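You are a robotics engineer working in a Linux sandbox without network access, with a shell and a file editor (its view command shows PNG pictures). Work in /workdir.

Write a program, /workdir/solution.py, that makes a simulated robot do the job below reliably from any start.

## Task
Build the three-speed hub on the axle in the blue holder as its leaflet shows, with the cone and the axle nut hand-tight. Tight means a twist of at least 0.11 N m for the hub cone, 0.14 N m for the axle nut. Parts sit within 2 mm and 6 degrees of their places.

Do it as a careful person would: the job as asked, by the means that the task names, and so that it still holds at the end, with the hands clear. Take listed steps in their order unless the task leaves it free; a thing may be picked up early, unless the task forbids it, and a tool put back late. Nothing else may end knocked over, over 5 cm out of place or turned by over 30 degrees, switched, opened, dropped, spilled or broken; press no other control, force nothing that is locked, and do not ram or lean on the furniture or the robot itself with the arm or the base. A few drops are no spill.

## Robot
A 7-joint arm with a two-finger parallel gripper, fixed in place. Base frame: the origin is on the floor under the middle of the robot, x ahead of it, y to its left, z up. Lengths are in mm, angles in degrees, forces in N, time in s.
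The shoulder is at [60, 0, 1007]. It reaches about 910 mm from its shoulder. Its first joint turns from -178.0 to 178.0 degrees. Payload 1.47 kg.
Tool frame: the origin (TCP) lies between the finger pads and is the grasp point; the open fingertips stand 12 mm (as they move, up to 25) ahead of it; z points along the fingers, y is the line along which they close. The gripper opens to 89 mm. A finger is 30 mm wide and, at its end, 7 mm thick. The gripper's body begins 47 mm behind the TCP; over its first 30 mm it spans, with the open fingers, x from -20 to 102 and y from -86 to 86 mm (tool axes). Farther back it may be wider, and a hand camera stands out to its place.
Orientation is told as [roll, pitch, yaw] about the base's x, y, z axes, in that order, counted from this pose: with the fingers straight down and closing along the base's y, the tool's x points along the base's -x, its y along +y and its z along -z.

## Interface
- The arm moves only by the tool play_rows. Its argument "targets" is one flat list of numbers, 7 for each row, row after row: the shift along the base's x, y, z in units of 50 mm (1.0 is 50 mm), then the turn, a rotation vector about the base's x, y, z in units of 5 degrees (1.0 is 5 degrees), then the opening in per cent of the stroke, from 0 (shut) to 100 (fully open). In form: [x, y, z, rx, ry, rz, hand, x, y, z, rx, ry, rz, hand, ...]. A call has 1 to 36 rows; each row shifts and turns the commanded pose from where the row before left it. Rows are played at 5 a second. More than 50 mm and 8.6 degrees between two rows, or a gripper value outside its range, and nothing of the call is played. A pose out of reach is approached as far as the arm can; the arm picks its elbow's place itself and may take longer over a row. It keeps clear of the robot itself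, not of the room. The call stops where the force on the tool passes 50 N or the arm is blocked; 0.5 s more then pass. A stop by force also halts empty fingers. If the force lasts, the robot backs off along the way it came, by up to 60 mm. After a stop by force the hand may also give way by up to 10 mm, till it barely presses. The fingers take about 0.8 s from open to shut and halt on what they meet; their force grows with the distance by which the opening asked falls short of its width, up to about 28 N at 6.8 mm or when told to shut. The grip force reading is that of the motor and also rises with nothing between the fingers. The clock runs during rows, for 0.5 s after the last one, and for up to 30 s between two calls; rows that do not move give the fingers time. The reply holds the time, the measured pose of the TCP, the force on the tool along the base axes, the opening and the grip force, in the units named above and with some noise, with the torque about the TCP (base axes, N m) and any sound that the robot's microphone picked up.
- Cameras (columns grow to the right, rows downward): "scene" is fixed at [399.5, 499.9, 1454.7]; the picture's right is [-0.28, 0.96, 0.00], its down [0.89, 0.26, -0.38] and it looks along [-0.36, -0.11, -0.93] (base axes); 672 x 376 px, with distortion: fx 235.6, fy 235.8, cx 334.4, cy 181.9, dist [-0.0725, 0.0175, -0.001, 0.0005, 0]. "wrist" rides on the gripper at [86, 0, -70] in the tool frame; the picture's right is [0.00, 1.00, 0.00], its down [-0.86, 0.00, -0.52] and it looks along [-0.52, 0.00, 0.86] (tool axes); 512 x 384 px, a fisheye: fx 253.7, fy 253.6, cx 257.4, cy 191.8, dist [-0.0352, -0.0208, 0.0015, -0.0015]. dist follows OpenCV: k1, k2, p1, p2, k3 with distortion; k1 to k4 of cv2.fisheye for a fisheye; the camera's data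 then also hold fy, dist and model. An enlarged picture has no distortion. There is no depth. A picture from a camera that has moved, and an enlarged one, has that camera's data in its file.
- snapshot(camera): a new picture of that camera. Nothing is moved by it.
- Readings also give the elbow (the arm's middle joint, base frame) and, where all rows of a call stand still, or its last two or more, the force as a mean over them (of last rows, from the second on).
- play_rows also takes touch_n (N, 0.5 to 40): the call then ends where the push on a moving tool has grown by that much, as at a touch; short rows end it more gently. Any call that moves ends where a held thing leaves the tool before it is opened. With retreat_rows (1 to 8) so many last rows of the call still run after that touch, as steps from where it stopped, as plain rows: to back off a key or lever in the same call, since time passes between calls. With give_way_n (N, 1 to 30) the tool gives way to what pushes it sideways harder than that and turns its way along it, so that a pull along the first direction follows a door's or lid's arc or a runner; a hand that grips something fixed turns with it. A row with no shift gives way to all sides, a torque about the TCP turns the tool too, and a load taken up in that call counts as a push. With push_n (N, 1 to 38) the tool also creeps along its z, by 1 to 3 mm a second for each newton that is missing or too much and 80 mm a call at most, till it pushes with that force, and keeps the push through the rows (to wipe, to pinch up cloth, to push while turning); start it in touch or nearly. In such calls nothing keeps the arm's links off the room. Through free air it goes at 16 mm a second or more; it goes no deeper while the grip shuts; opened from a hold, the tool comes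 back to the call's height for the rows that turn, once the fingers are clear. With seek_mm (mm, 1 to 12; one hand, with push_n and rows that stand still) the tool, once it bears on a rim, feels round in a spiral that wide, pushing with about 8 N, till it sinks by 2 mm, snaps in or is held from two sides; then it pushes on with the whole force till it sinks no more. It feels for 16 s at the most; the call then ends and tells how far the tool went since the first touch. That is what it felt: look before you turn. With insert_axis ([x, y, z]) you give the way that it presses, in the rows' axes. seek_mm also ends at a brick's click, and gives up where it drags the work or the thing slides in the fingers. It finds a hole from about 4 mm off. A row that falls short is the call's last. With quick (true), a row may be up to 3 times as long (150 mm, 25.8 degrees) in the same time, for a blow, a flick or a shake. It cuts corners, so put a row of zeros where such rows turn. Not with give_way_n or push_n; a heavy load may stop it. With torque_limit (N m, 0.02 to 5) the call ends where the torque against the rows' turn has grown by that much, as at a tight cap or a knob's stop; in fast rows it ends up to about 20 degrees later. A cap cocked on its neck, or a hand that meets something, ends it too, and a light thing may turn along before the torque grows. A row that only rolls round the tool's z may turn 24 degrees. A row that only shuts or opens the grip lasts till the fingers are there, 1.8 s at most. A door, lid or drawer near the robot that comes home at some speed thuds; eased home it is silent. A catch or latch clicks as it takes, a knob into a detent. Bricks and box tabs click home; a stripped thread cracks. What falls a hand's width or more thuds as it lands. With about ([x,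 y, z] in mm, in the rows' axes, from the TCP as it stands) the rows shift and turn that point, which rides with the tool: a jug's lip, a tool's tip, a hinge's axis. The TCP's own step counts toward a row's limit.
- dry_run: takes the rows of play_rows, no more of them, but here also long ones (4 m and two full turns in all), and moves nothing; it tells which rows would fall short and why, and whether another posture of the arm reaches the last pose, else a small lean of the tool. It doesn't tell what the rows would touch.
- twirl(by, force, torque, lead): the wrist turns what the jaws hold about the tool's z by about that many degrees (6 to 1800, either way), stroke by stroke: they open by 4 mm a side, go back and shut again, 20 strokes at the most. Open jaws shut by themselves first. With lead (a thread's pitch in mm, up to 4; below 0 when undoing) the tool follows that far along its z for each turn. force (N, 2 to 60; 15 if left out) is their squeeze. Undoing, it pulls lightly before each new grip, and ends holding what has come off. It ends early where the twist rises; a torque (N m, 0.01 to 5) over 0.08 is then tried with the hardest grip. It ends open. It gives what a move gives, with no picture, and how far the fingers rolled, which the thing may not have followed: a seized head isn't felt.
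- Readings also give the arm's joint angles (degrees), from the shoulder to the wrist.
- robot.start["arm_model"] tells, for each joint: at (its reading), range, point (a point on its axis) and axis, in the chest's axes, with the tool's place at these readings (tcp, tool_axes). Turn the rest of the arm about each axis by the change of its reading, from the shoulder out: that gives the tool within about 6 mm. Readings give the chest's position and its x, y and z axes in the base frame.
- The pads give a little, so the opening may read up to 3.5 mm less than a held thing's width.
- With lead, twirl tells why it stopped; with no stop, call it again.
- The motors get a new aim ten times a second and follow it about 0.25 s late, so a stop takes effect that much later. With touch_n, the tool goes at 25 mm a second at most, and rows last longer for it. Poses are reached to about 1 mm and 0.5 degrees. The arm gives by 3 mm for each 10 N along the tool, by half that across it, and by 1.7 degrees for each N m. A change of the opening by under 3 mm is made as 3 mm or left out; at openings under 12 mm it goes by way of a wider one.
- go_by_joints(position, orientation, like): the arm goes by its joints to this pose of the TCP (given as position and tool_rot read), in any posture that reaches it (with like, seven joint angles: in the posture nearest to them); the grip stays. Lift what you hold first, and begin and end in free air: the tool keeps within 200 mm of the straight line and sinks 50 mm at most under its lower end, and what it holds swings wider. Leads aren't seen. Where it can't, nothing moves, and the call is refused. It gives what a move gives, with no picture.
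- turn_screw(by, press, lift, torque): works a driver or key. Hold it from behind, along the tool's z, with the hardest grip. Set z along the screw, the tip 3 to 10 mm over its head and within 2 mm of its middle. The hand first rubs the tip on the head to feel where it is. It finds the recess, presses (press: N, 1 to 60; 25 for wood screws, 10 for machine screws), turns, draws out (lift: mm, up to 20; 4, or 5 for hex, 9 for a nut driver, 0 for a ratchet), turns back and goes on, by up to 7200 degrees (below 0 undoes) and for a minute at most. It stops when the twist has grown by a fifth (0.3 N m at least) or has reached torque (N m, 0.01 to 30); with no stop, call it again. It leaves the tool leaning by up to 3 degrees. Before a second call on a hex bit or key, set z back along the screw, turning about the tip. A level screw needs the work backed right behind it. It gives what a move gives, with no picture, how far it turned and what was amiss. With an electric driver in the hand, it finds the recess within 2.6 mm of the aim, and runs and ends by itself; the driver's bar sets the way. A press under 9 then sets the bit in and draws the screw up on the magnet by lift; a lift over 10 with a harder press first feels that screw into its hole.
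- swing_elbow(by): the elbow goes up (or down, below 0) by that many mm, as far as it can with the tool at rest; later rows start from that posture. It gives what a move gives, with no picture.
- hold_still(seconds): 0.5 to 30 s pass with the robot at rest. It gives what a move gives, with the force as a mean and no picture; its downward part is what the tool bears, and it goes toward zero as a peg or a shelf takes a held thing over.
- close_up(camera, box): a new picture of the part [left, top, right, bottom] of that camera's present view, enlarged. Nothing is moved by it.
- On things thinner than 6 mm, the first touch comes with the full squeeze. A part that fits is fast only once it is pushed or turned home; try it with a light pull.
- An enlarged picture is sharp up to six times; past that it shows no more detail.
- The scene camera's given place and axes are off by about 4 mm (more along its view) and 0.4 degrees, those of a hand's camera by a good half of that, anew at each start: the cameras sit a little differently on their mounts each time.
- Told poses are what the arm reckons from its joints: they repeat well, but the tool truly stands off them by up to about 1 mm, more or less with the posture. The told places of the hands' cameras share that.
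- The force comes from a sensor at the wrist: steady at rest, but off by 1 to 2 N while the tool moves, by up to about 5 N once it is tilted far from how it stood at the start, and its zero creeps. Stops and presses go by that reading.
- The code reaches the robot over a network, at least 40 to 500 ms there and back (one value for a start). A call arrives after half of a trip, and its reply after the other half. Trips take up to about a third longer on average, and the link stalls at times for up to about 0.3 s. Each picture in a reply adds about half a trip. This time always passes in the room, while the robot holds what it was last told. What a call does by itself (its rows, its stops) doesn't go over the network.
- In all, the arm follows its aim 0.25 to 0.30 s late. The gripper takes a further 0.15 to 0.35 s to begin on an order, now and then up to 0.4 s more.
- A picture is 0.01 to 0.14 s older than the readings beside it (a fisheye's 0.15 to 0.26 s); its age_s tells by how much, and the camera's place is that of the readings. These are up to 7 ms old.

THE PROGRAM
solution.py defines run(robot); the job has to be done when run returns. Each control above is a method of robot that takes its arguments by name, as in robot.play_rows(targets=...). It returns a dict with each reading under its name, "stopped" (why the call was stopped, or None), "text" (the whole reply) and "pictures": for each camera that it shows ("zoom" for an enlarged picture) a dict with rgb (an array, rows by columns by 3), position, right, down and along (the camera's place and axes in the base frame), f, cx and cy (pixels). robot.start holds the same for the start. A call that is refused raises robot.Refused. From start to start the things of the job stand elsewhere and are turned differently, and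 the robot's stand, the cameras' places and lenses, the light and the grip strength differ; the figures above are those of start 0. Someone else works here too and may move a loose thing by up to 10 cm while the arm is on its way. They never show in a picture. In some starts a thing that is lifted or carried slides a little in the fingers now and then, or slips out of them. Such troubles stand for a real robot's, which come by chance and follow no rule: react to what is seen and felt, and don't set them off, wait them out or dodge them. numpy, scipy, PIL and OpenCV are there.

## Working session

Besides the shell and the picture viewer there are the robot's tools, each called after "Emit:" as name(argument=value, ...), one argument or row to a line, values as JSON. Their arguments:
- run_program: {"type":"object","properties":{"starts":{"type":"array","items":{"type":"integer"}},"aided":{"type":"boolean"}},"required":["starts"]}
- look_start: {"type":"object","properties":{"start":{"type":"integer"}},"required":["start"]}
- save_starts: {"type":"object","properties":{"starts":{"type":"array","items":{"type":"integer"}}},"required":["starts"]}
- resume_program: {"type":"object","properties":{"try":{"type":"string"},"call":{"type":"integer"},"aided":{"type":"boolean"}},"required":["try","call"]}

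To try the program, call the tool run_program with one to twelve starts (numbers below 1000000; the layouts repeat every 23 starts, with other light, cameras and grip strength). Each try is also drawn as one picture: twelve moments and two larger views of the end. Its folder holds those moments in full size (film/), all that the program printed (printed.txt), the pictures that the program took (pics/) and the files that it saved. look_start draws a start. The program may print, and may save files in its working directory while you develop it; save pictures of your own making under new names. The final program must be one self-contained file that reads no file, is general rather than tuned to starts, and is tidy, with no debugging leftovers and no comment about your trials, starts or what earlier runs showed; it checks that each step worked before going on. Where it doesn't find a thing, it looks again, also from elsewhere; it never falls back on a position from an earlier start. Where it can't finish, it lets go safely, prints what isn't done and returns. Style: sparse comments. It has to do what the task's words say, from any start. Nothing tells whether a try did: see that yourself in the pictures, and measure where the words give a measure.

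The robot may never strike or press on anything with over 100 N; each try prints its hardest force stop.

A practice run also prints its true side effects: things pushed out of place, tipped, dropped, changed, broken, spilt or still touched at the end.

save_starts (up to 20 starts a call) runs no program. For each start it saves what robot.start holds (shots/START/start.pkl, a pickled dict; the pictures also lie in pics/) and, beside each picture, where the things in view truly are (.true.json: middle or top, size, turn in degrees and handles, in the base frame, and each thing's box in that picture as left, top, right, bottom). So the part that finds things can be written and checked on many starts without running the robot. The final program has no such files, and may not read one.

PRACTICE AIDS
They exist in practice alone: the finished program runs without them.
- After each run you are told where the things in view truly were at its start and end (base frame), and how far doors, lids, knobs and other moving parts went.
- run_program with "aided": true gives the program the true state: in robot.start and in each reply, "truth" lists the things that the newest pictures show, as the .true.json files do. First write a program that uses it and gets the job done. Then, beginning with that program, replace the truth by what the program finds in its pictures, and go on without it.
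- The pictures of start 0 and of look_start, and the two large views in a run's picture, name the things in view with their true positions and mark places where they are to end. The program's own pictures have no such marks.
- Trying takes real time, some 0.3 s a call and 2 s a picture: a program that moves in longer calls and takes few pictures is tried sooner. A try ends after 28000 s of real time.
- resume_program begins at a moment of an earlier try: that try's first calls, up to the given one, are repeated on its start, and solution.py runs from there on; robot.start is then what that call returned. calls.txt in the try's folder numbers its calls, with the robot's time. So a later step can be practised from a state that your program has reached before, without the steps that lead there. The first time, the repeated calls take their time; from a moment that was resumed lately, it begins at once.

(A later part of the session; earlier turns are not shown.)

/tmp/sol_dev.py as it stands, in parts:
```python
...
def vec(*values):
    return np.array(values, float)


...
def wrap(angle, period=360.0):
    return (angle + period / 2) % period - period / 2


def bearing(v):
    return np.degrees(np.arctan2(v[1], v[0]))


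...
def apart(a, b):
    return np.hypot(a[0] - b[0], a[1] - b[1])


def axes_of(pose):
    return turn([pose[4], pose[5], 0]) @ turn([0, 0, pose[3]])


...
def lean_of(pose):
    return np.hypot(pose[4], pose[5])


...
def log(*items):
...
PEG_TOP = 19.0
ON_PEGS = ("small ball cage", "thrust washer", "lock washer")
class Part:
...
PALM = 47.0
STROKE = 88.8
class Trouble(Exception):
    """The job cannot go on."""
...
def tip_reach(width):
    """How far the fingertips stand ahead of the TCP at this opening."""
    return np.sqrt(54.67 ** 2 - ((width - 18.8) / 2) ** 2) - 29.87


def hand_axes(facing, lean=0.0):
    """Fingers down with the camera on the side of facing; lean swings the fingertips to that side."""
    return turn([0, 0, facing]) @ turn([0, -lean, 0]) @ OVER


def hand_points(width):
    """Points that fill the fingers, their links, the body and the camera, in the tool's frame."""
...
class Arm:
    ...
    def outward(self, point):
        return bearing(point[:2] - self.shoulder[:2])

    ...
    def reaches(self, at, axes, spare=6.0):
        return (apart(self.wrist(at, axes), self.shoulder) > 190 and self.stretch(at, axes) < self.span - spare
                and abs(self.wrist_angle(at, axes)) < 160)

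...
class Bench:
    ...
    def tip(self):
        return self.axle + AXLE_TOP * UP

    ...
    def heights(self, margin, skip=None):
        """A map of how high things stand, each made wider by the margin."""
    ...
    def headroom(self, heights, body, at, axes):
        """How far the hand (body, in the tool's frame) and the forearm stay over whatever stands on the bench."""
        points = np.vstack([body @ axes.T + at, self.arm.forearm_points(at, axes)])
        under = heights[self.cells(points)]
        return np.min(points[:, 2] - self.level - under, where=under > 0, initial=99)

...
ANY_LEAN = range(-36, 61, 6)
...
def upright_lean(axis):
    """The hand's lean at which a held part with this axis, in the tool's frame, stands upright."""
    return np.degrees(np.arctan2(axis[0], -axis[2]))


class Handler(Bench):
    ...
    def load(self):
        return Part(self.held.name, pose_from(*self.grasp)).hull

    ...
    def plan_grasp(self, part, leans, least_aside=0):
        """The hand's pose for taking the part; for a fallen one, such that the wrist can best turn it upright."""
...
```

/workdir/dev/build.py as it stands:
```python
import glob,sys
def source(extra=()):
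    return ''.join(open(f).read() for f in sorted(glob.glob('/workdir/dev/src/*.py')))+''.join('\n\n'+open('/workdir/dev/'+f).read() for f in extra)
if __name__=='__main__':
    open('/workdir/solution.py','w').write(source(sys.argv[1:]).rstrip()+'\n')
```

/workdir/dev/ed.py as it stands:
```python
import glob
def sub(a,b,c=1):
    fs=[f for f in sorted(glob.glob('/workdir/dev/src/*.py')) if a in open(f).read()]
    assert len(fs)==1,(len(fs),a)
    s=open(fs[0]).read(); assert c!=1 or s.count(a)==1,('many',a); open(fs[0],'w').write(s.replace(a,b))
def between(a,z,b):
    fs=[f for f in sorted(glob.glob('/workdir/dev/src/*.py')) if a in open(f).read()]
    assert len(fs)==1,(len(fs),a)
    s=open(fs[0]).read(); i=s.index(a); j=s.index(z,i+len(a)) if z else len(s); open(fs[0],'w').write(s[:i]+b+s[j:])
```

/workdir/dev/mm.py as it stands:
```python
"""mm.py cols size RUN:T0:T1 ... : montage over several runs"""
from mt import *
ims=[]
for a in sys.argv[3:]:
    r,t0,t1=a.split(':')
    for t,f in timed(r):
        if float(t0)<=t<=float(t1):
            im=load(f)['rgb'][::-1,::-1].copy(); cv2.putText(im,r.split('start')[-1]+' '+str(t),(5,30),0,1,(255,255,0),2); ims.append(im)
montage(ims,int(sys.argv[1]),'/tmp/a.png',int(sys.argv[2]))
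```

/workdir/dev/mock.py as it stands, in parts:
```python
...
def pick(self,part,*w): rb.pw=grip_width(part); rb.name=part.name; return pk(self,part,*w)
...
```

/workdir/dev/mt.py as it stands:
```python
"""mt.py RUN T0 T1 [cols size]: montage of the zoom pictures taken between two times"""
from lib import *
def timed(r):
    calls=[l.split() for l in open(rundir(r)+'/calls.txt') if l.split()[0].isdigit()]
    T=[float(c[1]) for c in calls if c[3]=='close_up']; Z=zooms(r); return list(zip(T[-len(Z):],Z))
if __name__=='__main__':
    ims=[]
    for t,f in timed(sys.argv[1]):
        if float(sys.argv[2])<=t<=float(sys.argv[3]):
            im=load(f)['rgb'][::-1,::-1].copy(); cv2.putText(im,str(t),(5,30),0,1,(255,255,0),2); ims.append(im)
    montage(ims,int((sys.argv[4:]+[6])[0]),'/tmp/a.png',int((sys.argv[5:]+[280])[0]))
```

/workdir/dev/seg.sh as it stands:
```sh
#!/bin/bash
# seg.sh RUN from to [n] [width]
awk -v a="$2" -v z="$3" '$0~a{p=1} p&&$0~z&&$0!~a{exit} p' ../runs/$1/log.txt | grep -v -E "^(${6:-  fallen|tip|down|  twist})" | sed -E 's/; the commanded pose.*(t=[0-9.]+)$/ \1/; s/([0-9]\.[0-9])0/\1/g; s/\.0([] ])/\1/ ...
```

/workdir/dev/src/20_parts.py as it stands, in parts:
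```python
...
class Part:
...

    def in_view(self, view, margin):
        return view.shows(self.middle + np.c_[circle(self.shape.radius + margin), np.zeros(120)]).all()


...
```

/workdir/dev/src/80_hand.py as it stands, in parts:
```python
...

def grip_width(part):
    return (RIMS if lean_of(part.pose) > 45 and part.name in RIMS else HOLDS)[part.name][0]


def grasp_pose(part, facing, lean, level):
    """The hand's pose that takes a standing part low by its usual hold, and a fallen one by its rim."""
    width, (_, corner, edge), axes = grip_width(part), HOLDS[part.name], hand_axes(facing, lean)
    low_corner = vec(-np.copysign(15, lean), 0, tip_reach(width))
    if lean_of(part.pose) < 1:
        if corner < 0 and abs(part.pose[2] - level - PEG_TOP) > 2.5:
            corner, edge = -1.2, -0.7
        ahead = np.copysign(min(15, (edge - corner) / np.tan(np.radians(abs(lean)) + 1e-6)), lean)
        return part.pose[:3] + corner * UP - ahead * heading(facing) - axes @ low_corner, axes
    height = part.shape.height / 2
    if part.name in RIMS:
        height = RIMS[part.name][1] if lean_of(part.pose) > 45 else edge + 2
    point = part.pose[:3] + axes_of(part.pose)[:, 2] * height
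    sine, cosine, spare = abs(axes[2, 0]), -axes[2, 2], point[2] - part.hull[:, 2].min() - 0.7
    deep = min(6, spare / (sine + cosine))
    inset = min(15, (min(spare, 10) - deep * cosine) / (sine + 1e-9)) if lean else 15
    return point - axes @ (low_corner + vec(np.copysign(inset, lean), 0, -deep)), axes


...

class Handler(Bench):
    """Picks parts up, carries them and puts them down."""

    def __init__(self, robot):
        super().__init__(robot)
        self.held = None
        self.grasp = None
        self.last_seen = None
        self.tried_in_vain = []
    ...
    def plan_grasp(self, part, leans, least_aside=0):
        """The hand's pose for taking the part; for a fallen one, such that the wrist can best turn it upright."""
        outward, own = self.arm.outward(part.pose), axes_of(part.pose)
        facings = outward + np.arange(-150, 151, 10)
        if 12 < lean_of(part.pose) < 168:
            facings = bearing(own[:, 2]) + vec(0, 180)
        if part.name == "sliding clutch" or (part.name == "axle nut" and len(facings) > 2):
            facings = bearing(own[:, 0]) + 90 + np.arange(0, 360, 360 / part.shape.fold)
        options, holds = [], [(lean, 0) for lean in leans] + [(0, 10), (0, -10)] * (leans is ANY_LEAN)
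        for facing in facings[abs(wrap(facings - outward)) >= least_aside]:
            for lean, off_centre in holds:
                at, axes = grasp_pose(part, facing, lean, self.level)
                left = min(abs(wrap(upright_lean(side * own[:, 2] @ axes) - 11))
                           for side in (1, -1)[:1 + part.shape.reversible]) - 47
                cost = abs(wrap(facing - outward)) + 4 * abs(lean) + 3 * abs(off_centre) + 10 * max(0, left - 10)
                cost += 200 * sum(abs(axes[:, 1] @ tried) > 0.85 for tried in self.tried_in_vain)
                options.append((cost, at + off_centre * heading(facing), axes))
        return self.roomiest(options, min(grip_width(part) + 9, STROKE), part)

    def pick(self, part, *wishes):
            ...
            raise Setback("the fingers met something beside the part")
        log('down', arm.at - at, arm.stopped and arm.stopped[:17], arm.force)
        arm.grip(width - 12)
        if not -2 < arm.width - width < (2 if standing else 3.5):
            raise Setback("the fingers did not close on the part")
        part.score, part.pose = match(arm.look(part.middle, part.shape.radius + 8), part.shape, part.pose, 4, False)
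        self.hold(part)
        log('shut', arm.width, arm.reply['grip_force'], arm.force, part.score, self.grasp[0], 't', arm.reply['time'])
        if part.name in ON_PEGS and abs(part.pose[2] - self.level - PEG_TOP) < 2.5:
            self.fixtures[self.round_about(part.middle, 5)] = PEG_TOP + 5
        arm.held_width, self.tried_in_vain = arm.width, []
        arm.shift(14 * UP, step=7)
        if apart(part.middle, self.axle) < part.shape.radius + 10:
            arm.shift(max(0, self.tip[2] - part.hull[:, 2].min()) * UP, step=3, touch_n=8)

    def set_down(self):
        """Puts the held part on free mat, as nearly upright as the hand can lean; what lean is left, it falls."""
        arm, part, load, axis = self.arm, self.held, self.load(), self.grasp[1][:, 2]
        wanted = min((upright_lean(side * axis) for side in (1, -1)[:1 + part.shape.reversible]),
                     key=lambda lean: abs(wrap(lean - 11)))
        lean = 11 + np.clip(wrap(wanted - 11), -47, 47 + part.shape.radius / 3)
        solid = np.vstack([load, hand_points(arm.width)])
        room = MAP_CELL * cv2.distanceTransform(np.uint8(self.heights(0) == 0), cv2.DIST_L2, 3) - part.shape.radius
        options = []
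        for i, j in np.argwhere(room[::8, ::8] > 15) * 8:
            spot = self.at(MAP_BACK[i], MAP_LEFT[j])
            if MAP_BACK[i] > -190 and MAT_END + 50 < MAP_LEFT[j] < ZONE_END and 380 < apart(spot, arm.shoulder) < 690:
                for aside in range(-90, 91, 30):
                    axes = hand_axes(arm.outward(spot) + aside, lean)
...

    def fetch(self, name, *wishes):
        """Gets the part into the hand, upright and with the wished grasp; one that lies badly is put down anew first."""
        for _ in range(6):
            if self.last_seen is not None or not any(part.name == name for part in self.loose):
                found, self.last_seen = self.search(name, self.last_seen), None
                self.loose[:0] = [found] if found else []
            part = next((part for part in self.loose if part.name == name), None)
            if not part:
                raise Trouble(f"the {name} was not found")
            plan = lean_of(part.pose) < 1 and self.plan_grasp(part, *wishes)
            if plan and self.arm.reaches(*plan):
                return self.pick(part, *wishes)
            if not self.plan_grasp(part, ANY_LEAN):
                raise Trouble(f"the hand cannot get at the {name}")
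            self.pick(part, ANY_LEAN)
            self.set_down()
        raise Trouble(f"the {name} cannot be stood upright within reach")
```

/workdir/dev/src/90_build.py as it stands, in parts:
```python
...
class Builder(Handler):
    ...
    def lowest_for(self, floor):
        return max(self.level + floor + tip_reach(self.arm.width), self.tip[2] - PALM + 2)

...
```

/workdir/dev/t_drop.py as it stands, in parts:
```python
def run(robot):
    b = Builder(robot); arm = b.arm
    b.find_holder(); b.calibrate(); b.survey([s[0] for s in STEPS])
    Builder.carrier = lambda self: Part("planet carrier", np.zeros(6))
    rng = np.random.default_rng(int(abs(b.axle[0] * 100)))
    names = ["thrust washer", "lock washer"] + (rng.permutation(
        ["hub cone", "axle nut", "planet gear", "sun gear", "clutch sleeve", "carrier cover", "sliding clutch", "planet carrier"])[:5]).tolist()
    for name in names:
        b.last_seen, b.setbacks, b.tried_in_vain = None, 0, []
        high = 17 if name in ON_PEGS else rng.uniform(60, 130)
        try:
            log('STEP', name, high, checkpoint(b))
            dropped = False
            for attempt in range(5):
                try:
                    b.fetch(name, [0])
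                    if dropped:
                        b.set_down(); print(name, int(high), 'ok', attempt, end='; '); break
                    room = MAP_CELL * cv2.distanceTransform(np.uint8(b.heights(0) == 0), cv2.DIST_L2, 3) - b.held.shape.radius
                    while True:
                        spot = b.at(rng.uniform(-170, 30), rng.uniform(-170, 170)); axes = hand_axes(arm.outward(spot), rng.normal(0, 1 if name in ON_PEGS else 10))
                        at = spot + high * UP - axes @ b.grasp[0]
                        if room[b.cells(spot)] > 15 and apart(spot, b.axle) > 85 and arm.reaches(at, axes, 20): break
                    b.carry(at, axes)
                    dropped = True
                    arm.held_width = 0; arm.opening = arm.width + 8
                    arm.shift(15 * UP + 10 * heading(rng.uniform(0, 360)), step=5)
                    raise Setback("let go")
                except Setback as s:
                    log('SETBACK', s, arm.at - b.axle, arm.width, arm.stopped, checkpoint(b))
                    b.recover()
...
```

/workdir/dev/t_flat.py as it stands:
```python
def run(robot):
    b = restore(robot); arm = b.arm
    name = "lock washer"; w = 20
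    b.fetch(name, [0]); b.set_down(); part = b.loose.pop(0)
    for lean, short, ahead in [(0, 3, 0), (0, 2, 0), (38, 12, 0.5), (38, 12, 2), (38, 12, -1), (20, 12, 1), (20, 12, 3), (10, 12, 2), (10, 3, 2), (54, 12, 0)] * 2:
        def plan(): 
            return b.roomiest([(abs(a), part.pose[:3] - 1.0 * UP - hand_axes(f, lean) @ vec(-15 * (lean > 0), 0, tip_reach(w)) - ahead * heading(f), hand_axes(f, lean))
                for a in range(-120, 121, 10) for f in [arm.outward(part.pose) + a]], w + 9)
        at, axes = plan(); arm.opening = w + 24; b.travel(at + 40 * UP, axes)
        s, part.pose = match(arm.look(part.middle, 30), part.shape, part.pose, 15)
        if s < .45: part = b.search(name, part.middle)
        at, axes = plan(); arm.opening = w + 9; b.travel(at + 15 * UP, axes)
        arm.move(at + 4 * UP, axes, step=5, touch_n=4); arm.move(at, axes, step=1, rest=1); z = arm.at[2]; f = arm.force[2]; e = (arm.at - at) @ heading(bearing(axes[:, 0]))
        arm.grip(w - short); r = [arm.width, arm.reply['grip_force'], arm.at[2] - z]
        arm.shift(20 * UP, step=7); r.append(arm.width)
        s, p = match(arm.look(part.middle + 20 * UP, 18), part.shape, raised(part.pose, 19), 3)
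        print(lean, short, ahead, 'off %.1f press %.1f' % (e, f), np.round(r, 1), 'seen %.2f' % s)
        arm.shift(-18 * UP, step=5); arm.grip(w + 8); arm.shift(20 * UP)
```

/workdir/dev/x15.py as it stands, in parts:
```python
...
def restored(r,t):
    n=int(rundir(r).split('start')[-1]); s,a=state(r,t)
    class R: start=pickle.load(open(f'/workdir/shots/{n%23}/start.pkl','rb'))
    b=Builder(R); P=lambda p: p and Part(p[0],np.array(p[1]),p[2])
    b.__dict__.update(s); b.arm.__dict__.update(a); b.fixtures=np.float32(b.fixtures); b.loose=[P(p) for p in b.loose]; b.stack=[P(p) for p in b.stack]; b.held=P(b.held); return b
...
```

Emit:
resume_program(
  try="039_start1",
  call=62,
)

```text
start 1: the program ran to its end; ended at 576 s after 233 calls; force stops 0; side effects: none; picture: runs/041_start1/film.png
truly, at the start (base frame, mm): small ball cage middle [78.0, 549.0, 761.0], turned -39.0 degrees; sprocket driver middle [231.0, 378.0, 753.0], turned 40.0 degrees; large ball cage middle [51.0, 646.0, 743.0], turned 80.0 degrees; ball ring middle [235.0, 559.0, 747.0], turned -147.0 degrees; clutch sleeve middle [469.0, 485.0, 745.0], turned 87.0 degrees; sliding clutch middle [284.0, 655.0, 744.0], turned -100.0 degrees; planet carrier middle [254.0, 762.0, 751.0], turned -47.0 degrees; planet gear middle [412.0, 425.0, 744.0], turned 84.0 degrees; gear ring middle [371.0, 269.0, 746.0], turned -155.0 degrees; carrier cover middle [454.0, 366.0, 745.0], turned 34.0 degrees; thrust washer middle [149.0, 491.0, 760.0], turned -39.0 degrees; hub shell middle [596.0, 339.0, 774.0], turned 119.0 degrees; small ball cage middle [114.0, 520.0, 761.0], turned -39.0 degrees; lock washer middle [185.0, 462.0, 760.0], turned -39.0 degrees; hub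 cone middle [277.0, 432.0, 747.0], turned 125.0 degrees; axle nut middle [468.0, 212.0, 744.0], turned -163.0 degrees
truly, at the end (base frame, mm): small ball cage middle [78.0, 549.0, 761.0], turned -39.0 degrees; sprocket driver middle [231.0, 378.0, 753.0], turned 40.0 degrees; large ball cage middle [51.0, 646.0, 743.0], turned 80.0 degrees; ball ring middle [235.0, 559.0, 747.0], turned -147.0 degrees; clutch sleeve middle [469.0, 485.0, 745.0], turned 87.0 degrees; sliding clutch middle [284.0, 655.0, 744.0], turned -100.0 degrees; planet carrier middle [254.0, 762.0, 751.0], turned -47.0 degrees; planet gear middle [426.0, 527.0, 744.0], turned 49.0 degrees; planet gear middle [412.0, 425.0, 744.0], turned 84.0 degrees; gear ring middle [371.0, 269.0, 746.0], turned -155.0 degrees; carrier cover middle [454.0, 366.0, 745.0], turned 34.0 degrees; thrust washer middle [306.0, 328.0, 741.0], turned -58.0 degrees; hub shell middle [596.0, 339.0, 774.0], turned 119.0 degrees; lock washer middle [155.0, 599.0, 741.0], turned -36.0 degrees; hub cone middle [277.0, 432.0, 747.0], turned 125.0 degrees; axle nut middle [468.0, 212.0, 744.0], turned -163.0 degrees
0 3 0 off 0.9 press 0.3 [16.3  0.   2.  16.3] seen 0.01
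0 2 0 off 0.9 press 2.7 [18.   1.1  1.9 18. ] seen 0.06
38 12 0.5 off 1.0 press 1.4 [19.6 27.8  0.6 19.6] seen 0.61
38 12 2 off 0.1 press 1.7 [6.8 0.  2.1 7.2] seen 0.29
38 12 -1 off -0.1 press 2.8 [19.6 27.8  0.4 19.6] seen 0.61
20 12 1 off -0.2 press 1.6 [19.6 27.7  0.3 19.6] seen 0.59
20 12 3 off 0.1 press 0.8 [8.8 0.  0.3 8.8] seen 0.20
10 12 2 off 0.8 press 2.3 [19.6 27.9  0.3 19.6] seen 0.57
10 3 2 off 0.1 press 0.7 [19.6  5.3  0.2 19.6] seen 0.60
54 12 0 off -0.1 press 1.9 [19.6 28.4  0.  19.6] seen 0.65
0 3 0 off 0.6 press 1.5 [16.3  0.7  1.9 16.1] seen 0.06
0 2 0 off 0.7 press 0.8 [18.   1.2  1.8 17.6] seen 0.06
38 12 0.5 off -0.3 press 1.5 [19.2 28.   0.8  7.2] seen 0.18
38 12 2 off -0.3 press 0.7 [8.8 0.  1.  8.8] seen 0.19
38 12 -1 off 0.2 press 1.0 [19.6 27.7  0.2 19.6] seen 0.60
20 12 1 off 0.2 press 2.1 [19.6 27.8  0.3 19.6] seen 0.60
20 12 3 off 0.3 press 2.3 [19.2 27.6  0.3 19.2] seen 0.58
10 12 2 off 0.7 press 2.4 [19.6 27.6  0.3 19.6] seen 0.58
10 3 2 off 0.5 press 1.6 [19.6  4.7  0.4 19.6] seen 0.60
54 12 0 off 0.3 press 2.1 [19.6 28.   0.1 19.6] seen 0.66
```

```bash
cd /workdir/dev
cat > /tmp/e4.py <<'EOF'
import sys; sys.path.insert(0,'/workdir/dev')
from ed import *
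sub('''        if corner < 0 and abs(part.pose[2] - level - PEG_TOP) > 2.5:
            corner, edge = -1.2, -0.7''','''        if corner < 0 and not part.on_peg(level):
            corner, edge = -1.0, -0.9''')
sub("if part.name in ON_PEGS and abs(part.pose[2] - self.level - PEG_TOP) < 2.5:","if part.on_peg(self.level):")
sub('''    def in_view(self''','''    def on_peg(self, level):
        return self.name in ON_PEGS and abs(self.pose[2] - level - PEG_TOP) < 2.5

    def in_view(self''')
sub('''        for facing in facings[abs(wrap(facings''','''        if "washer" in part.name and not part.on_peg(self.level):
            # Only the corners of the pads reach low enough for a washer that lies flat.
            holds = [(lean if abs(lean) > 10 else 14, 0) for lean in leans]
        for facing in facings[abs(wrap(facings''')
sub('''        return max(self.level + floor + tip_reach(self.arm.width), self.tip[2] - PALM + 2)''','''        fingers = vec(15, 0, tip_reach(self.arm.width)) @ abs(self.arm.aim_axes[2])
        return max(self.level + floor + fingers, self.tip[2] - PALM + 2)''')
EOF
python3 /tmp/e4.py; cat x15.py | head -20; python3 mm.py 5 380 039_start1:537:560 039_start10:416:436
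```

```text
from mt import *
import os; os.chdir('/tmp')
def restored(r,t):
    n=int(rundir(r).split('start')[-1]); s,a=state(r,t)
    class R: start=pickle.load(open(f'/workdir/shots/{n%23}/start.pkl','rb'))
    b=Builder(R); P=lambda p: p and Part(p[0],np.array(p[1]),p[2])
    b.__dict__.update(s); b.arm.__dict__.update(a); b.fixtures=np.float32(b.fixtures); b.loose=[P(p) for p in b.loose]; b.stack=[P(p) for p in b.stack]; b.held=P(b.held); return b
def view_at(r,t):
    return View(load(min(timed(r),key=lambda z:abs(z[0]-t))[1]),state(r)[1]['mount'])
if __name__=='__main__':
    b=restored('033_start32',356); p=Part('planet carrier',vec(932.09,-153.34,740.4,79.3,0,0)); print(b.local(p.middle),b.fixtures[b.cells(p.middle)])
    for lean in (48,54,60,66):
        at,ax=grasp_pose(p,b.arm.outward(p.pose),lean,b.level); print(lean,b.arm.stretch(at,ax)-b.arm.span,b.headroom(b.heights(0),hand_points(58),at,ax))
    v=view_at('033_start27',569); b=restored('033_start27',569); s,p=match(v,SHAPES['gear ring'],vec(300.4,419.3,b.level,0,0,0),6); print(s,p)
    montage([overlay(v,[(SHAPES['gear ring'],p)],size=330),v.rgb[::-1,::-1].copy()]+[view_at('033_start32',t).rgb[::-1,::-1].copy() for t in (365,369,375)],5,'/tmp/a.png',330)
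```

View /tmp/a.png

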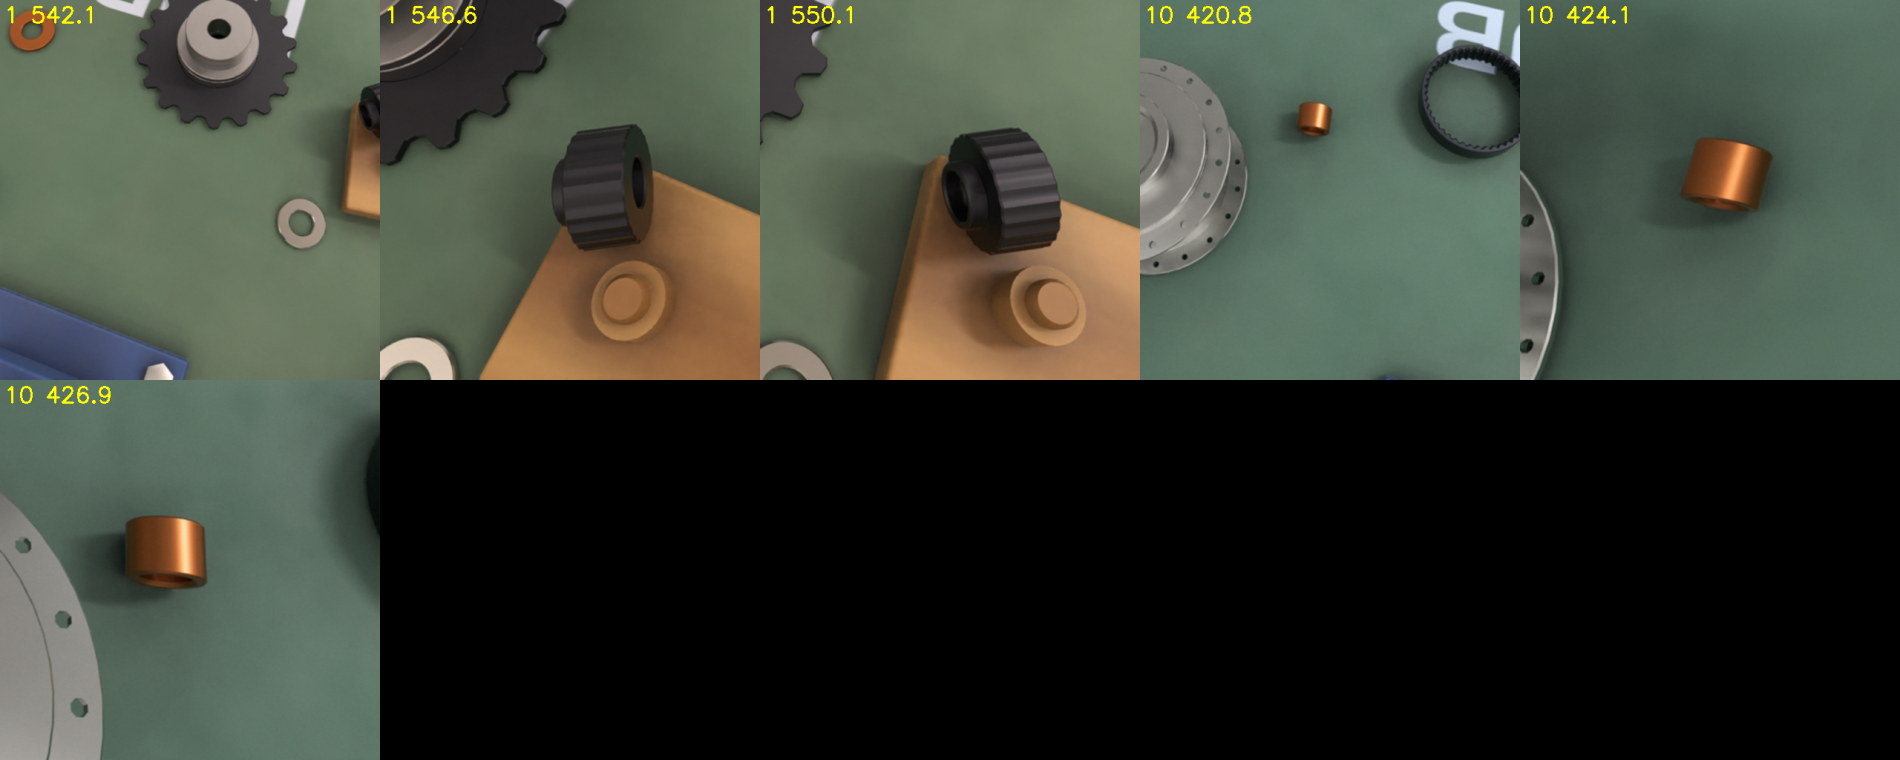

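```bash
cd /workdir/dev; cat > /tmp/e5.py <<'EOF'
import sys; sys.path.insert(0,'/workdir/dev')
from ed import *
sub('''def grip_width(part):
    return''','''def by_its_ends(part, axes):
    return abs(axes[:, 1] @ axes_of(part.pose)[:, 2]) > 0.7


def grip_width(part, axes=None):
    if axes is not None and by_its_ends(part, axes):
        return part.shape.height
    return''')
sub('''            facings = bearing(own[:, 2]) + vec(0, 180)
        if part.name == "sliding clutch" or (part.name == "axle nut" and len(facings) > 2):''','''            facings = bearing(own[:, 2]) + np.arange(0, 360, 90 if abs(lean_of(part.pose) - 90) < 8 else 180)
        if part.name == "sliding clutch" or (part.name == "axle nut" and len(facings) > 4):''')
sub('''                left = min(abs(wrap(upright_lean(side * own[:, 2] @ axes) - 11))
                           for side in (1, -1)[:1 + part.shape.reversible]) - 47
                cost = abs(wrap(facing - outward)) + 4 * abs(lean) + 3 * abs(off_centre) + 10 * max(0, left - 10)
''','''                left = 160 if by_its_ends(part, axes) else abs(wrap(righting_lean(part, own[:, 2] @ axes) - 11)) - 47
                cost = abs(wrap(facing - outward)) + 4 * abs(lean) + 3 * abs(off_centre) + 10 * max(0, left - 10)
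''')
sub('''class Handler(Bench):''','''def righting_lean(part, axis):
    """The same for a part that may be stood on either end; 0 where no lean would stand it up."""
    leans = [upright_lean(side * axis) for side in (1, -1)[:1 + part.shape.reversible]]
    return min(leans, key=lambda lean: abs(wrap(lean - 11))) if abs(axis[1]) < 0.7 else 0.0


class Handler(Bench):''')
between('''        arm, part, load, axis = self.arm, self.held, self.load(), self.grasp[1][:, 2]''','''        lean = 11 + np.clip''','''        arm, part, load = self.arm, self.held, self.load()
        wanted = righting_lean(part, self.grasp[1][:, 2])
''')
sub('''        at, axes = plan
        arm.opening = min(width + 9, STROKE)''','''        at, axes = plan
        width = grip_width(part, axes)
        arm.opening = min(width + 9, STROKE)''')
sub('''    def fetch(self''','''    def in_the_way_of(self, part):
        """A loose neighbour that keeps the hand from the part."""
        for other in sorted(self.loose, key=lambda other: apart(other.middle, part.middle))[1:5]:
            self.loose.remove(other)
            frees_it = self.plan_grasp(part, ANY_LEAN)
            self.loose.append(other)
            if frees_it and self.plan_grasp(other, ANY_LEAN):
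                return other
        raise Trouble(f"the hand cannot get at the {part.name}")

    def fetch(self''')
sub('''            if not self.plan_grasp(part, ANY_LEAN):
                raise Trouble(f"the hand cannot get at the {name}")
            self.pick(part, ANY_LEAN)
''','''            self.pick(part if self.plan_grasp(part, ANY_LEAN) else self.in_the_way_of(part), ANY_LEAN)
''')
sub("for _ in range(6):\n            if self.last_seen","for _ in range(8):\n            if self.last_seen")
EOF
python3 /tmp/e5.py
python3 - <<'EOF'
from x15 import *
for r,t,n,p in (('039_start1',536.3,'hub cone',vec(194,439,764,159,-15.81,-87.8)),('039_start10',415.8,'clutch sleeve',vec(397,-202,748,113,-52,-70))):
    b=restored(r,t); part=Part(n,p); b.loose.append(part); pl=b.plan_grasp(part,ANY_LEAN); print(pl and (pl[0].round(),by_its_ends(part,pl[1]),np.degrees(np.arcsin(pl[1][2,0]))))
EOF
python3 - <<'EOF'
s=open('/workdir/dev/t_drop.py').read()
s=s.replace('''["thrust washer", "lock washer"] + (rng.permutation(
        ["hub cone", "axle nut", "planet gear", "sun gear", "clutch sleeve", "carrier cover", "sliding clutch", "planet carrier"])[:5]).tolist()''','''["lock washer", "hub cone", "axle nut", "planet gear", "sun gear", "clutch sleeve", "hub cone"]''')
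s=s.replace("rng.uniform(60, 130)","rng.uniform(30, 60)").replace("hand_axes(arm.outward(spot), rng.normal(0, 1 if name in ON_PEGS else 10))","hand_axes(arm.outward(spot) + rng.choice([-70, 70]), 0 if name in ON_PEGS else rng.uniform(45, 65))")
s=s.replace("and arm.reaches(at, axes, 20)","and arm.reaches(at, axes, 20) and b.headroom(b.heights(10), hand_points(40), at, axes) > 10")
open('/workdir/dev/t_drop2.py','w').write(s)
EOF
python3 build.py; python3 mock.py 036_start24 3 | tail -4; python3 build.py t_drop2.py
```

```text
(array([185., 443., 783.]), np.True_, np.float64(-6.000000000000001))
(array([ 393., -199.,  767.]), np.True_, np.float64(0.0))
  carrier cover tilt 180 -> 79 lean -36 -> 65
  carrier cover tilt 180 -> 79 lean -36 -> 65
  carrier cover tilt 180 -> 79 lean -36 -> 65
  carrier cover tilt 180 -> 79 lean -36 -> 65Traceback (most recent call last):
  File "/workdir/dev/mock.py", line 45, in <module>
    t0=time.time(); b.assemble(); print('ok',rb.calls,'calls',round(rb.t),'s sim',round(time.time()-t0),'s cpu')
                    ~~~~~~~~~~^^
  File "/tmp/sol_dev.py", line 1762, in assemble
    self.stack.append(self.fit(*step))
                      ~~~~~~~~^^^^^^^
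  File "/tmp/sol_dev.py", line 1719, in fit
    self.fetch(name, *(([38], 60) if name in LED_DOWN else ([0],)))
    ~~~~~~~~~~^^^^^^^^^^^^^^^^^^^^^^^^^^^^^^^^^^^^^^^^^^^^^^^^^^^^^
  File "/tmp/sol_dev.py", line 1457, in fetch
    raise Trouble(f"the {name} cannot be stood upright within reach")
sol_dev.Trouble: the carrier cover cannot be stood upright within reach
```

Emit:
run_program(
  starts=[3,4,8,12],
)

```text
start 3: the program ran to its end; ended at 687 s after 372 calls; force stops 0; side effects: none; picture: runs/042_start3/film.png
truly, at the start (base frame, mm): small ball cage middle [442.0, 428.0, 761.0], turned -92.0 degrees; sprocket driver middle [560.0, 537.0, 753.0], turned -176.0 degrees; large ball cage middle [487.0, 217.0, 743.0], turned 39.0 degrees; ball ring middle [617.0, 320.0, 747.0], turned 108.0 degrees; clutch sleeve middle [548.0, 386.0, 745.0], turned 175.0 degrees; sliding clutch middle [702.0, 375.0, 744.0], turned -112.0 degrees; planet carrier middle [693.0, 453.0, 751.0], turned 1.0 degrees; sun gear middle [506.0, 383.0, 744.0], turned 22.0 degrees; planet gear middle [446.0, 26.0, 744.0], turned 152.0 degrees; planet gear middle [380.0, 240.0, 744.0], turned 3.0 degrees; gear ring middle [600.0, 58.0, 746.0], turned -39.0 degrees; carrier cover middle [695.0, 225.0, 745.0], turned -67.0 degrees; thrust washer middle [439.0, 336.0, 760.0], turned -92.0 degrees; hub shell middle [453.0, 100.0, 774.0], turned -25.0 degrees; small ball cage middle [440.0, 382.0, 761.0], turned -92.0 degrees; lock washer middle [437.0, 290.0, 760.0], turned -92.0 degrees
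truly, at the end (base frame, mm): small ball cage middle [442.0, 428.0, 761.0], turned -92.0 degrees; sprocket driver middle [560.0, 537.0, 753.0], turned -176.0 degrees; large ball cage middle [487.0, 217.0, 743.0], turned 39.0 degrees; ball ring middle [617.0, 320.0, 747.0], turned 108.0 degrees; sliding clutch middle [702.0, 375.0, 744.0], turned -112.0 degrees; planet carrier middle [693.0, 453.0, 751.0], turned 1.0 degrees; planet gear middle [446.0, 26.0, 744.0], turned 152.0 degrees; planet gear middle [515.0, 0.0, 744.0], turned -82.0 degrees; gear ring middle [600.0, 58.0, 746.0], turned -39.0 degrees; carrier cover middle [695.0, 225.0, 745.0], turned -67.0 degrees; thrust washer middle [439.0, 336.0, 760.0], turned -92.0 degrees; hub shell middle [452.0, 101.0, 774.0], turned -25.0 degrees; small ball cage middle [440.0, 382.0, 761.0], turned -92.0 degrees; hub cone middle [452.0, -48.0, 748.0], turned -73.0 degrees; duster middle [392.0, -373.0, 759.0], its own corners [[448.0, -352.0, 745.0], [492.0, -419.0, 741.0], [392.0, -349.0, 783.0], [336.0, -301.0, 741.0]], 21% lying open; long peg board middle [440.0, 359.0, 751.0], turned -92.0 degrees
lock washer 17 ok 2; hub cone 59 ok 1; axle nut 52 ok 1; planet gear 33 ok 1; sun gear 31 ok 1; clutch sleeve FAILED; hub cone 48 ok 1;

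start 4: the program ran to its end; ended at 490 s after 253 calls; force stops 0; side effects: none; picture: runs/042_start4/film.png
truly, at the start (base frame, mm): small ball cage middle [45.0, 554.0, 761.0], turned -46.0 degrees; sprocket driver middle [239.0, 766.0, 753.0], turned 48.0 degrees; large ball cage middle [113.0, 720.0, 743.0], turned 104.0 degrees; ball ring middle [384.0, 352.0, 747.0], turned -158.0 degrees; clutch sleeve middle [323.0, 270.0, 745.0], turned -44.0 degrees; sliding clutch middle [231.0, 550.0, 744.0], turned -9.0 degrees; planet carrier middle [207.0, 654.0, 751.0], turned 53.0 degrees; sun gear middle [97.0, 655.0, 744.0], turned 72.0 degrees; planet gear middle [429.0, 525.0, 744.0], turned -112.0 degrees; planet gear middle [513.0, 209.0, 744.0], turned 151.0 degrees; planet gear middle [269.0, 583.0, 744.0], turned 78.0 degrees; gear ring middle [300.0, 420.0, 746.0], turned -175.0 degrees; carrier cover middle [682.0, 415.0, 745.0], turned -73.0 degrees; thrust washer middle [109.0, 488.0, 760.0], turned -46.0 degrees; hub shell middle [480.0, 429.0, 774.0], turned -85.0 degrees; small ball cage middle [77.0, 521.0, 761.0], turned -46.0 degrees
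truly, at the end (base frame, mm): small ball cage middle [45.0, 554.0, 761.0], turned -46.0 degrees; sprocket driver middle [239.0, 766.0, 753.0], turned 48.0 degrees; large ball cage middle [113.0, 720.0, 743.0], turned 104.0 degrees; ball ring middle [384.0, 352.0, 747.0], turned -158.0 degrees; clutch sleeve middle [229.0, 474.0, 745.0], turned -126.0 degrees; sliding clutch middle [231.0, 550.0, 744.0], turned -9.0 degrees; planet carrier middle [207.0, 654.0, 751.0], turned 53.0 degrees; sun gear middle [286.0, 621.0, 744.0], turned 17.0 degrees; planet gear middle [429.0, 525.0, 744.0], turned -112.0 degrees; planet gear middle [513.0, 209.0, 744.0], turned 151.0 degrees; planet gear middle [401.0, 260.0, 744.0], turned 35.0 degrees; gear ring middle [300.0, 420.0, 746.0], turned -175.0 degrees; carrier cover middle [682.0, 415.0, 745.0], turned -73.0 degrees; thrust washer middle [109.0, 488.0, 760.0], turned -46.0 degrees; hub shell middle [480.0, 429.0, 774.0], turned -85.0 degrees; small ball cage middle [77.0, 521.0, 761.0], turned -46.0 degrees
lock washer 17 ok 1; hub cone 35 ok 1; axle nut 56 ok 1; planet gear 55 ok 1; sun gear 49 ok 1; clutch sleeve 38 ok 1; hub cone 36 ok 1;

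start 8: the program ran to its end; ended at 636 s after 298 calls; force stops 0; side effects: none; picture: runs/042_start8/film.png
truly, at the start (base frame, mm): small ball cage middle [567.0, 42.0, 761.0], turned -134.0 degrees; sprocket driver middle [673.0, -35.0, 753.0], turned 176.0 degrees; large ball cage middle [361.0, -144.0, 743.0], turned -117.0 degrees; ball ring middle [626.0, -279.0, 747.0], turned 137.0 degrees; sliding clutch middle [704.0, 68.0, 744.0], turned 140.0 degrees; planet carrier middle [774.0, -103.0, 751.0], turned 136.0 degrees; planet gear middle [333.0, -392.0, 744.0], turned -141.0 degrees; planet gear middle [395.0, -227.0, 744.0], turned -142.0 degrees; planet gear middle [309.0, -323.0, 744.0], turned 35.0 degrees; gear ring middle [264.0, -373.0, 746.0], turned -104.0 degrees; carrier cover middle [445.0, -182.0, 745.0], turned -179.0 degrees; thrust washer middle [503.0, -24.0, 760.0], turned -134.0 degrees; hub shell middle [403.0, -426.0, 774.0], turned 13.0 degrees; small ball cage middle [535.0, 9.0, 761.0], turned -134.0 degrees; lock washer middle [471.0, -57.0, 760.0], turned -134.0 degrees; hub cone middle [437.0, -550.0, 747.0], turned 32.0 degrees
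truly, at the end (base frame, mm): small ball cage middle [567.0, 42.0, 761.0], turned -134.0 degrees; sprocket driver middle [673.0, -35.0, 753.0], turned 176.0 degrees; large ball cage middle [361.0, -144.0, 743.0], turned -117.0 degrees; ball ring middle [626.0, -279.0, 747.0], turned 137.0 degrees; sliding clutch middle [704.0, 68.0, 744.0], turned 140.0 degrees; planet carrier middle [774.0, -103.0, 751.0], turned 136.0 degrees; planet gear middle [395.0, -227.0, 744.0], turned -142.0 degrees; planet gear middle [309.0, -323.0, 744.0], turned 35.0 degrees; gear ring middle [264.0, -373.0, 746.0], turned -104.0 degrees; carrier cover middle [445.0, -182.0, 745.0], turned -179.0 degrees; thrust washer middle [503.0, -24.0, 760.0], turned -134.0 degrees; hub shell middle [403.0, -426.0, 774.0], turned 13.0 degrees; small ball cage middle [535.0, 9.0, 761.0], turned -134.0 degrees; lock washer middle [339.0, -272.0, 741.0], turned -138.0 degrees; hub cone middle [306.0, -440.0, 747.0], turned -4.0 degrees; axle nut middle [374.0, -327.0, 744.0], turned 104.0 degrees
lock washer 17 ok 1; hub cone 40 ok 1; axle nut 55 ok 1; planet gear 53 ok 1; sun gear 45 ok 1; clutch sleeve 35 ok 2; hub cone 57 ok 1;

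start 12: the program ran to its end; ended at 541 s after 293 calls; force stops 0; side effects: none; picture: runs/042_start12/film.png
truly, at the start (base frame, mm): small ball cage middle [464.0, 547.0, 761.0], turned -87.0 degrees; sprocket driver middle [595.0, 429.0, 753.0], turned 107.0 degrees; large ball cage middle [696.0, 400.0, 743.0], turned -125.0 degrees; ball ring middle [712.0, 238.0, 747.0], turned 20.0 degrees; clutch sleeve middle [584.0, 204.0, 745.0], turned -131.0 degrees; sliding clutch middle [543.0, 130.0, 744.0], turned 20.0 degrees; planet carrier middle [523.0, 655.0, 751.0], turned -89.0 degrees; sun gear middle [719.0, 468.0, 744.0], turned 116.0 degrees; planet gear middle [450.0, 138.0, 744.0], turned 165.0 degrees; gear ring middle [513.0, 251.0, 746.0], turned -142.0 degrees; carrier cover middle [547.0, 335.0, 745.0], turned -13.0 degrees; thrust washer middle [469.0, 455.0, 760.0], turned -87.0 degrees; hub shell middle [689.0, 38.0, 774.0], turned -82.0 degrees; small ball cage middle [466.0, 501.0, 761.0], turned -87.0 degrees; lock washer middle [472.0, 409.0, 760.0], turned -87.0 degrees; hub cone middle [825.0, -5.0, 747.0], turned -166.0 degrees
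truly, at the end (base frame, mm): small ball cage middle [464.0, 547.0, 761.0], turned -87.0 degrees; sprocket driver middle [595.0, 429.0, 753.0], turned 107.0 degrees; large ball cage middle [696.0, 400.0, 743.0], turned -125.0 degrees; ball ring middle [712.0, 238.0, 747.0], turned 20.0 degrees; clutch sleeve middle [453.0, 197.0, 745.0], turned 147.0 degrees; sliding clutch middle [543.0, 130.0, 744.0], turned 20.0 degrees; planet carrier middle [523.0, 655.0, 751.0], turned -89.0 degrees; sun gear middle [453.0, 69.0, 744.0], turned 56.0 degrees; planet gear middle [450.0, 138.0, 744.0], turned 165.0 degrees; planet gear middle [511.0, 37.0, 744.0], turned -101.0 degrees; gear ring middle [491.0, 309.0, 746.0], turned -137.0 degrees; carrier cover middle [547.0, 335.0, 745.0], turned -13.0 degrees; thrust washer middle [469.0, 455.0, 760.0], turned -87.0 degrees; hub shell middle [689.0, 38.0, 774.0], turned -82.0 degrees; small ball cage middle [466.0, 501.0, 761.0], turned -87.0 degrees; lock washer middle [451.0, 325.0, 741.0], turned -60.0 degrees
lock washer 17 ok 1; hub cone 46 ok 1; axle nut 31 ok 1; planet gear 37 ok 1; sun gear 39 ok 1; clutch sleeve 52 ok 1; hub cone 30 ok 1;
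```

```bash
cd /workdir/dev
for s in 3 4 8 12; do echo "== $s"; python3 - $s <<'EOF'
import re,sys,numpy as np
for l in open(f'/workdir/runs/042_start{sys.argv[1]}/log.txt'):
    if l.startswith('STEP'): print('\n',l.split()[2],l.split()[-1],end=': ')
    if l.startswith('examine'):
        m=re.findall(r'\[(.*?)\]',l)
        print('none' if 'None' in l else 'T%.0f'%np.hypot(*map(float,m[-1].split()[4:])),end=' ')
    if l.startswith('SETBACK') and 'let go' not in l: print('<'+l[8:40]+l.split()[-1]+'>',end=' ')
EOF
done; echo; ./seg.sh 042_start3 "STEP clutch" "XXX" 40 120 "  fallen|tip|down"
```

```text
== 3

 washer t=58.9: T0 <the fingers did not close on thet=120.3> T0 
 cone t=156.4: T179 T179 T96 T0 
 nut t=307.6: T0 
 gear t=358.4: T0 
 gear t=414.1: T0 
 sleeve t=464.5: none T66 <the fingers did not close on thet=516.0> none none T78 <the fingers did not close on thet=553.0> T67 <the fingers did not close on thet=575.0> T67 <the fingers did not close on thet=596.9> 
 cone t=599.7: T8 == 4

 washer t=59.8: T0 
 cone t=130.8: T0 
 nut t=183.8: T0 
 gear t=243.8: T90 
 gear t=328.6: T0 
 sleeve t=385.4: T0 
 cone t=437.9: T0 == 8

 washer t=66.0: T0 
 cone t=145.1: T0 
 nut t=216.1: T0 
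 gear t=277.6: T0 
 gear t=340.8: T0 
 sleeve t=395.4: T70 <the fingers did not close on thet=477.1> T88 
 cone t=543.8: T89 == 12

 washer t=58.2: T0 
 cone t=125.3: T89 
 nut t=233.9: T0 
 gear t=286.6: T0 
 gear t=339.0: T0 
 sleeve t=417.8: T0 
 cone t=490.6: T0 
STEP clutch sleeve 32 t=464.5
near clutch sleeve 0.75 [548 387 740 0 0 0] [43 39 -6 87 4 53 -2]
shut 14.8 26.8 [0.2 0 -0.6] 0.71 [0.01 0.07 25.93] t 473.9
SETBACK let go [-65.06 112 60.6] 22.8 None t=482.4
examine [458 277 751] None
examine [518 280 751] [521 284 747 -8.87 46.7 -46.18]
near clutch sleeve 0.39 [522 282 747 -8.87 46.7 -46.18] [22 18 8 129 8 15 -22]
SETBACK the fingers did not close on the part [-70.36 93.44 28.4] 10.8 None t=516.0
examine [457 332 751] None
examine [456 274 751] None
examine [521 280 751] [524 285 747 -5.68 66.14 -41.66]
near clutch sleeve 0.3 [526 285 747 -5.68 66.14 -41.66] [2 20 30 131 45 5 -73]
SETBACK the fingers did not close on the part [-67.36 94.44 29.3] 10.8 None t=553.0
examine [524 283 751] [526 285 747 -3.08 57.27 -35.23]
near clutch sleeve 0.4 [524 286 747 -3.08 57.27 -35.23] [22 19 9 128 35 13 -61]
SETBACK the fingers did not close on the part [-68.16 96.84 29.3] 10.8 None t=575.0
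examine [521 283 751] [523 286 747 -0.25 58.51 -33.57]
near clutch sleeve 0.39 [522 287 747 -0.25 58.51 -33.57] [30 18 1 128 43 16 -69]
SETBACK the fingers did not close on the part [-69.46 97.34 29.3] 10.8 None t=596.9
STEP hub cone 48.83 t=599.7
near hub cone 0.71 [612 -30.79 740 0.02 0 0] [16 29 -21 107 14 46 -9]
shut 22.8 27.1 [0.3 0.1 -0.1] 0.56 [-0 0.09 30.11] t 612.2
SETBACK let go [-119 -178 83.7] 30.8 None t=620.8
examine [493 74.69 747] [491 76.28 741 0 5.67 5.13]
near hub cone 0.53 [493 75.79 741 0 5.67 5.13] [13 10 -3 133 0 36 38]
shut 22.8 26.6 [0 -0.2 -0.1] 0.37 [-9.25 -0.67 27.3] t 657.1
set down [456 -51.72 769] 7.25 7.25 [-0.02 -0.08 -0.31] [5 7 -12 149 -6 17 36]
near hub cone 0.56 [452 -47.08 740 -6.52 0 0] [4 2 -11 143 1 33 0]
shut 22.8 26.8 [0.1 -0.2 -0.1] 0.31 [-1.91 0.1 29.42] t 678.1
set down [454 -48.06 770] 0.18 0.18 [-0.11 -0.14 -0.33] [4 9 -10 144 4 26 -3]
```

```bash
cd /workdir/dev; python3 mm.py 6 300 042_start3:498:511 042_start3:640:690
```

```text
(no output)
```

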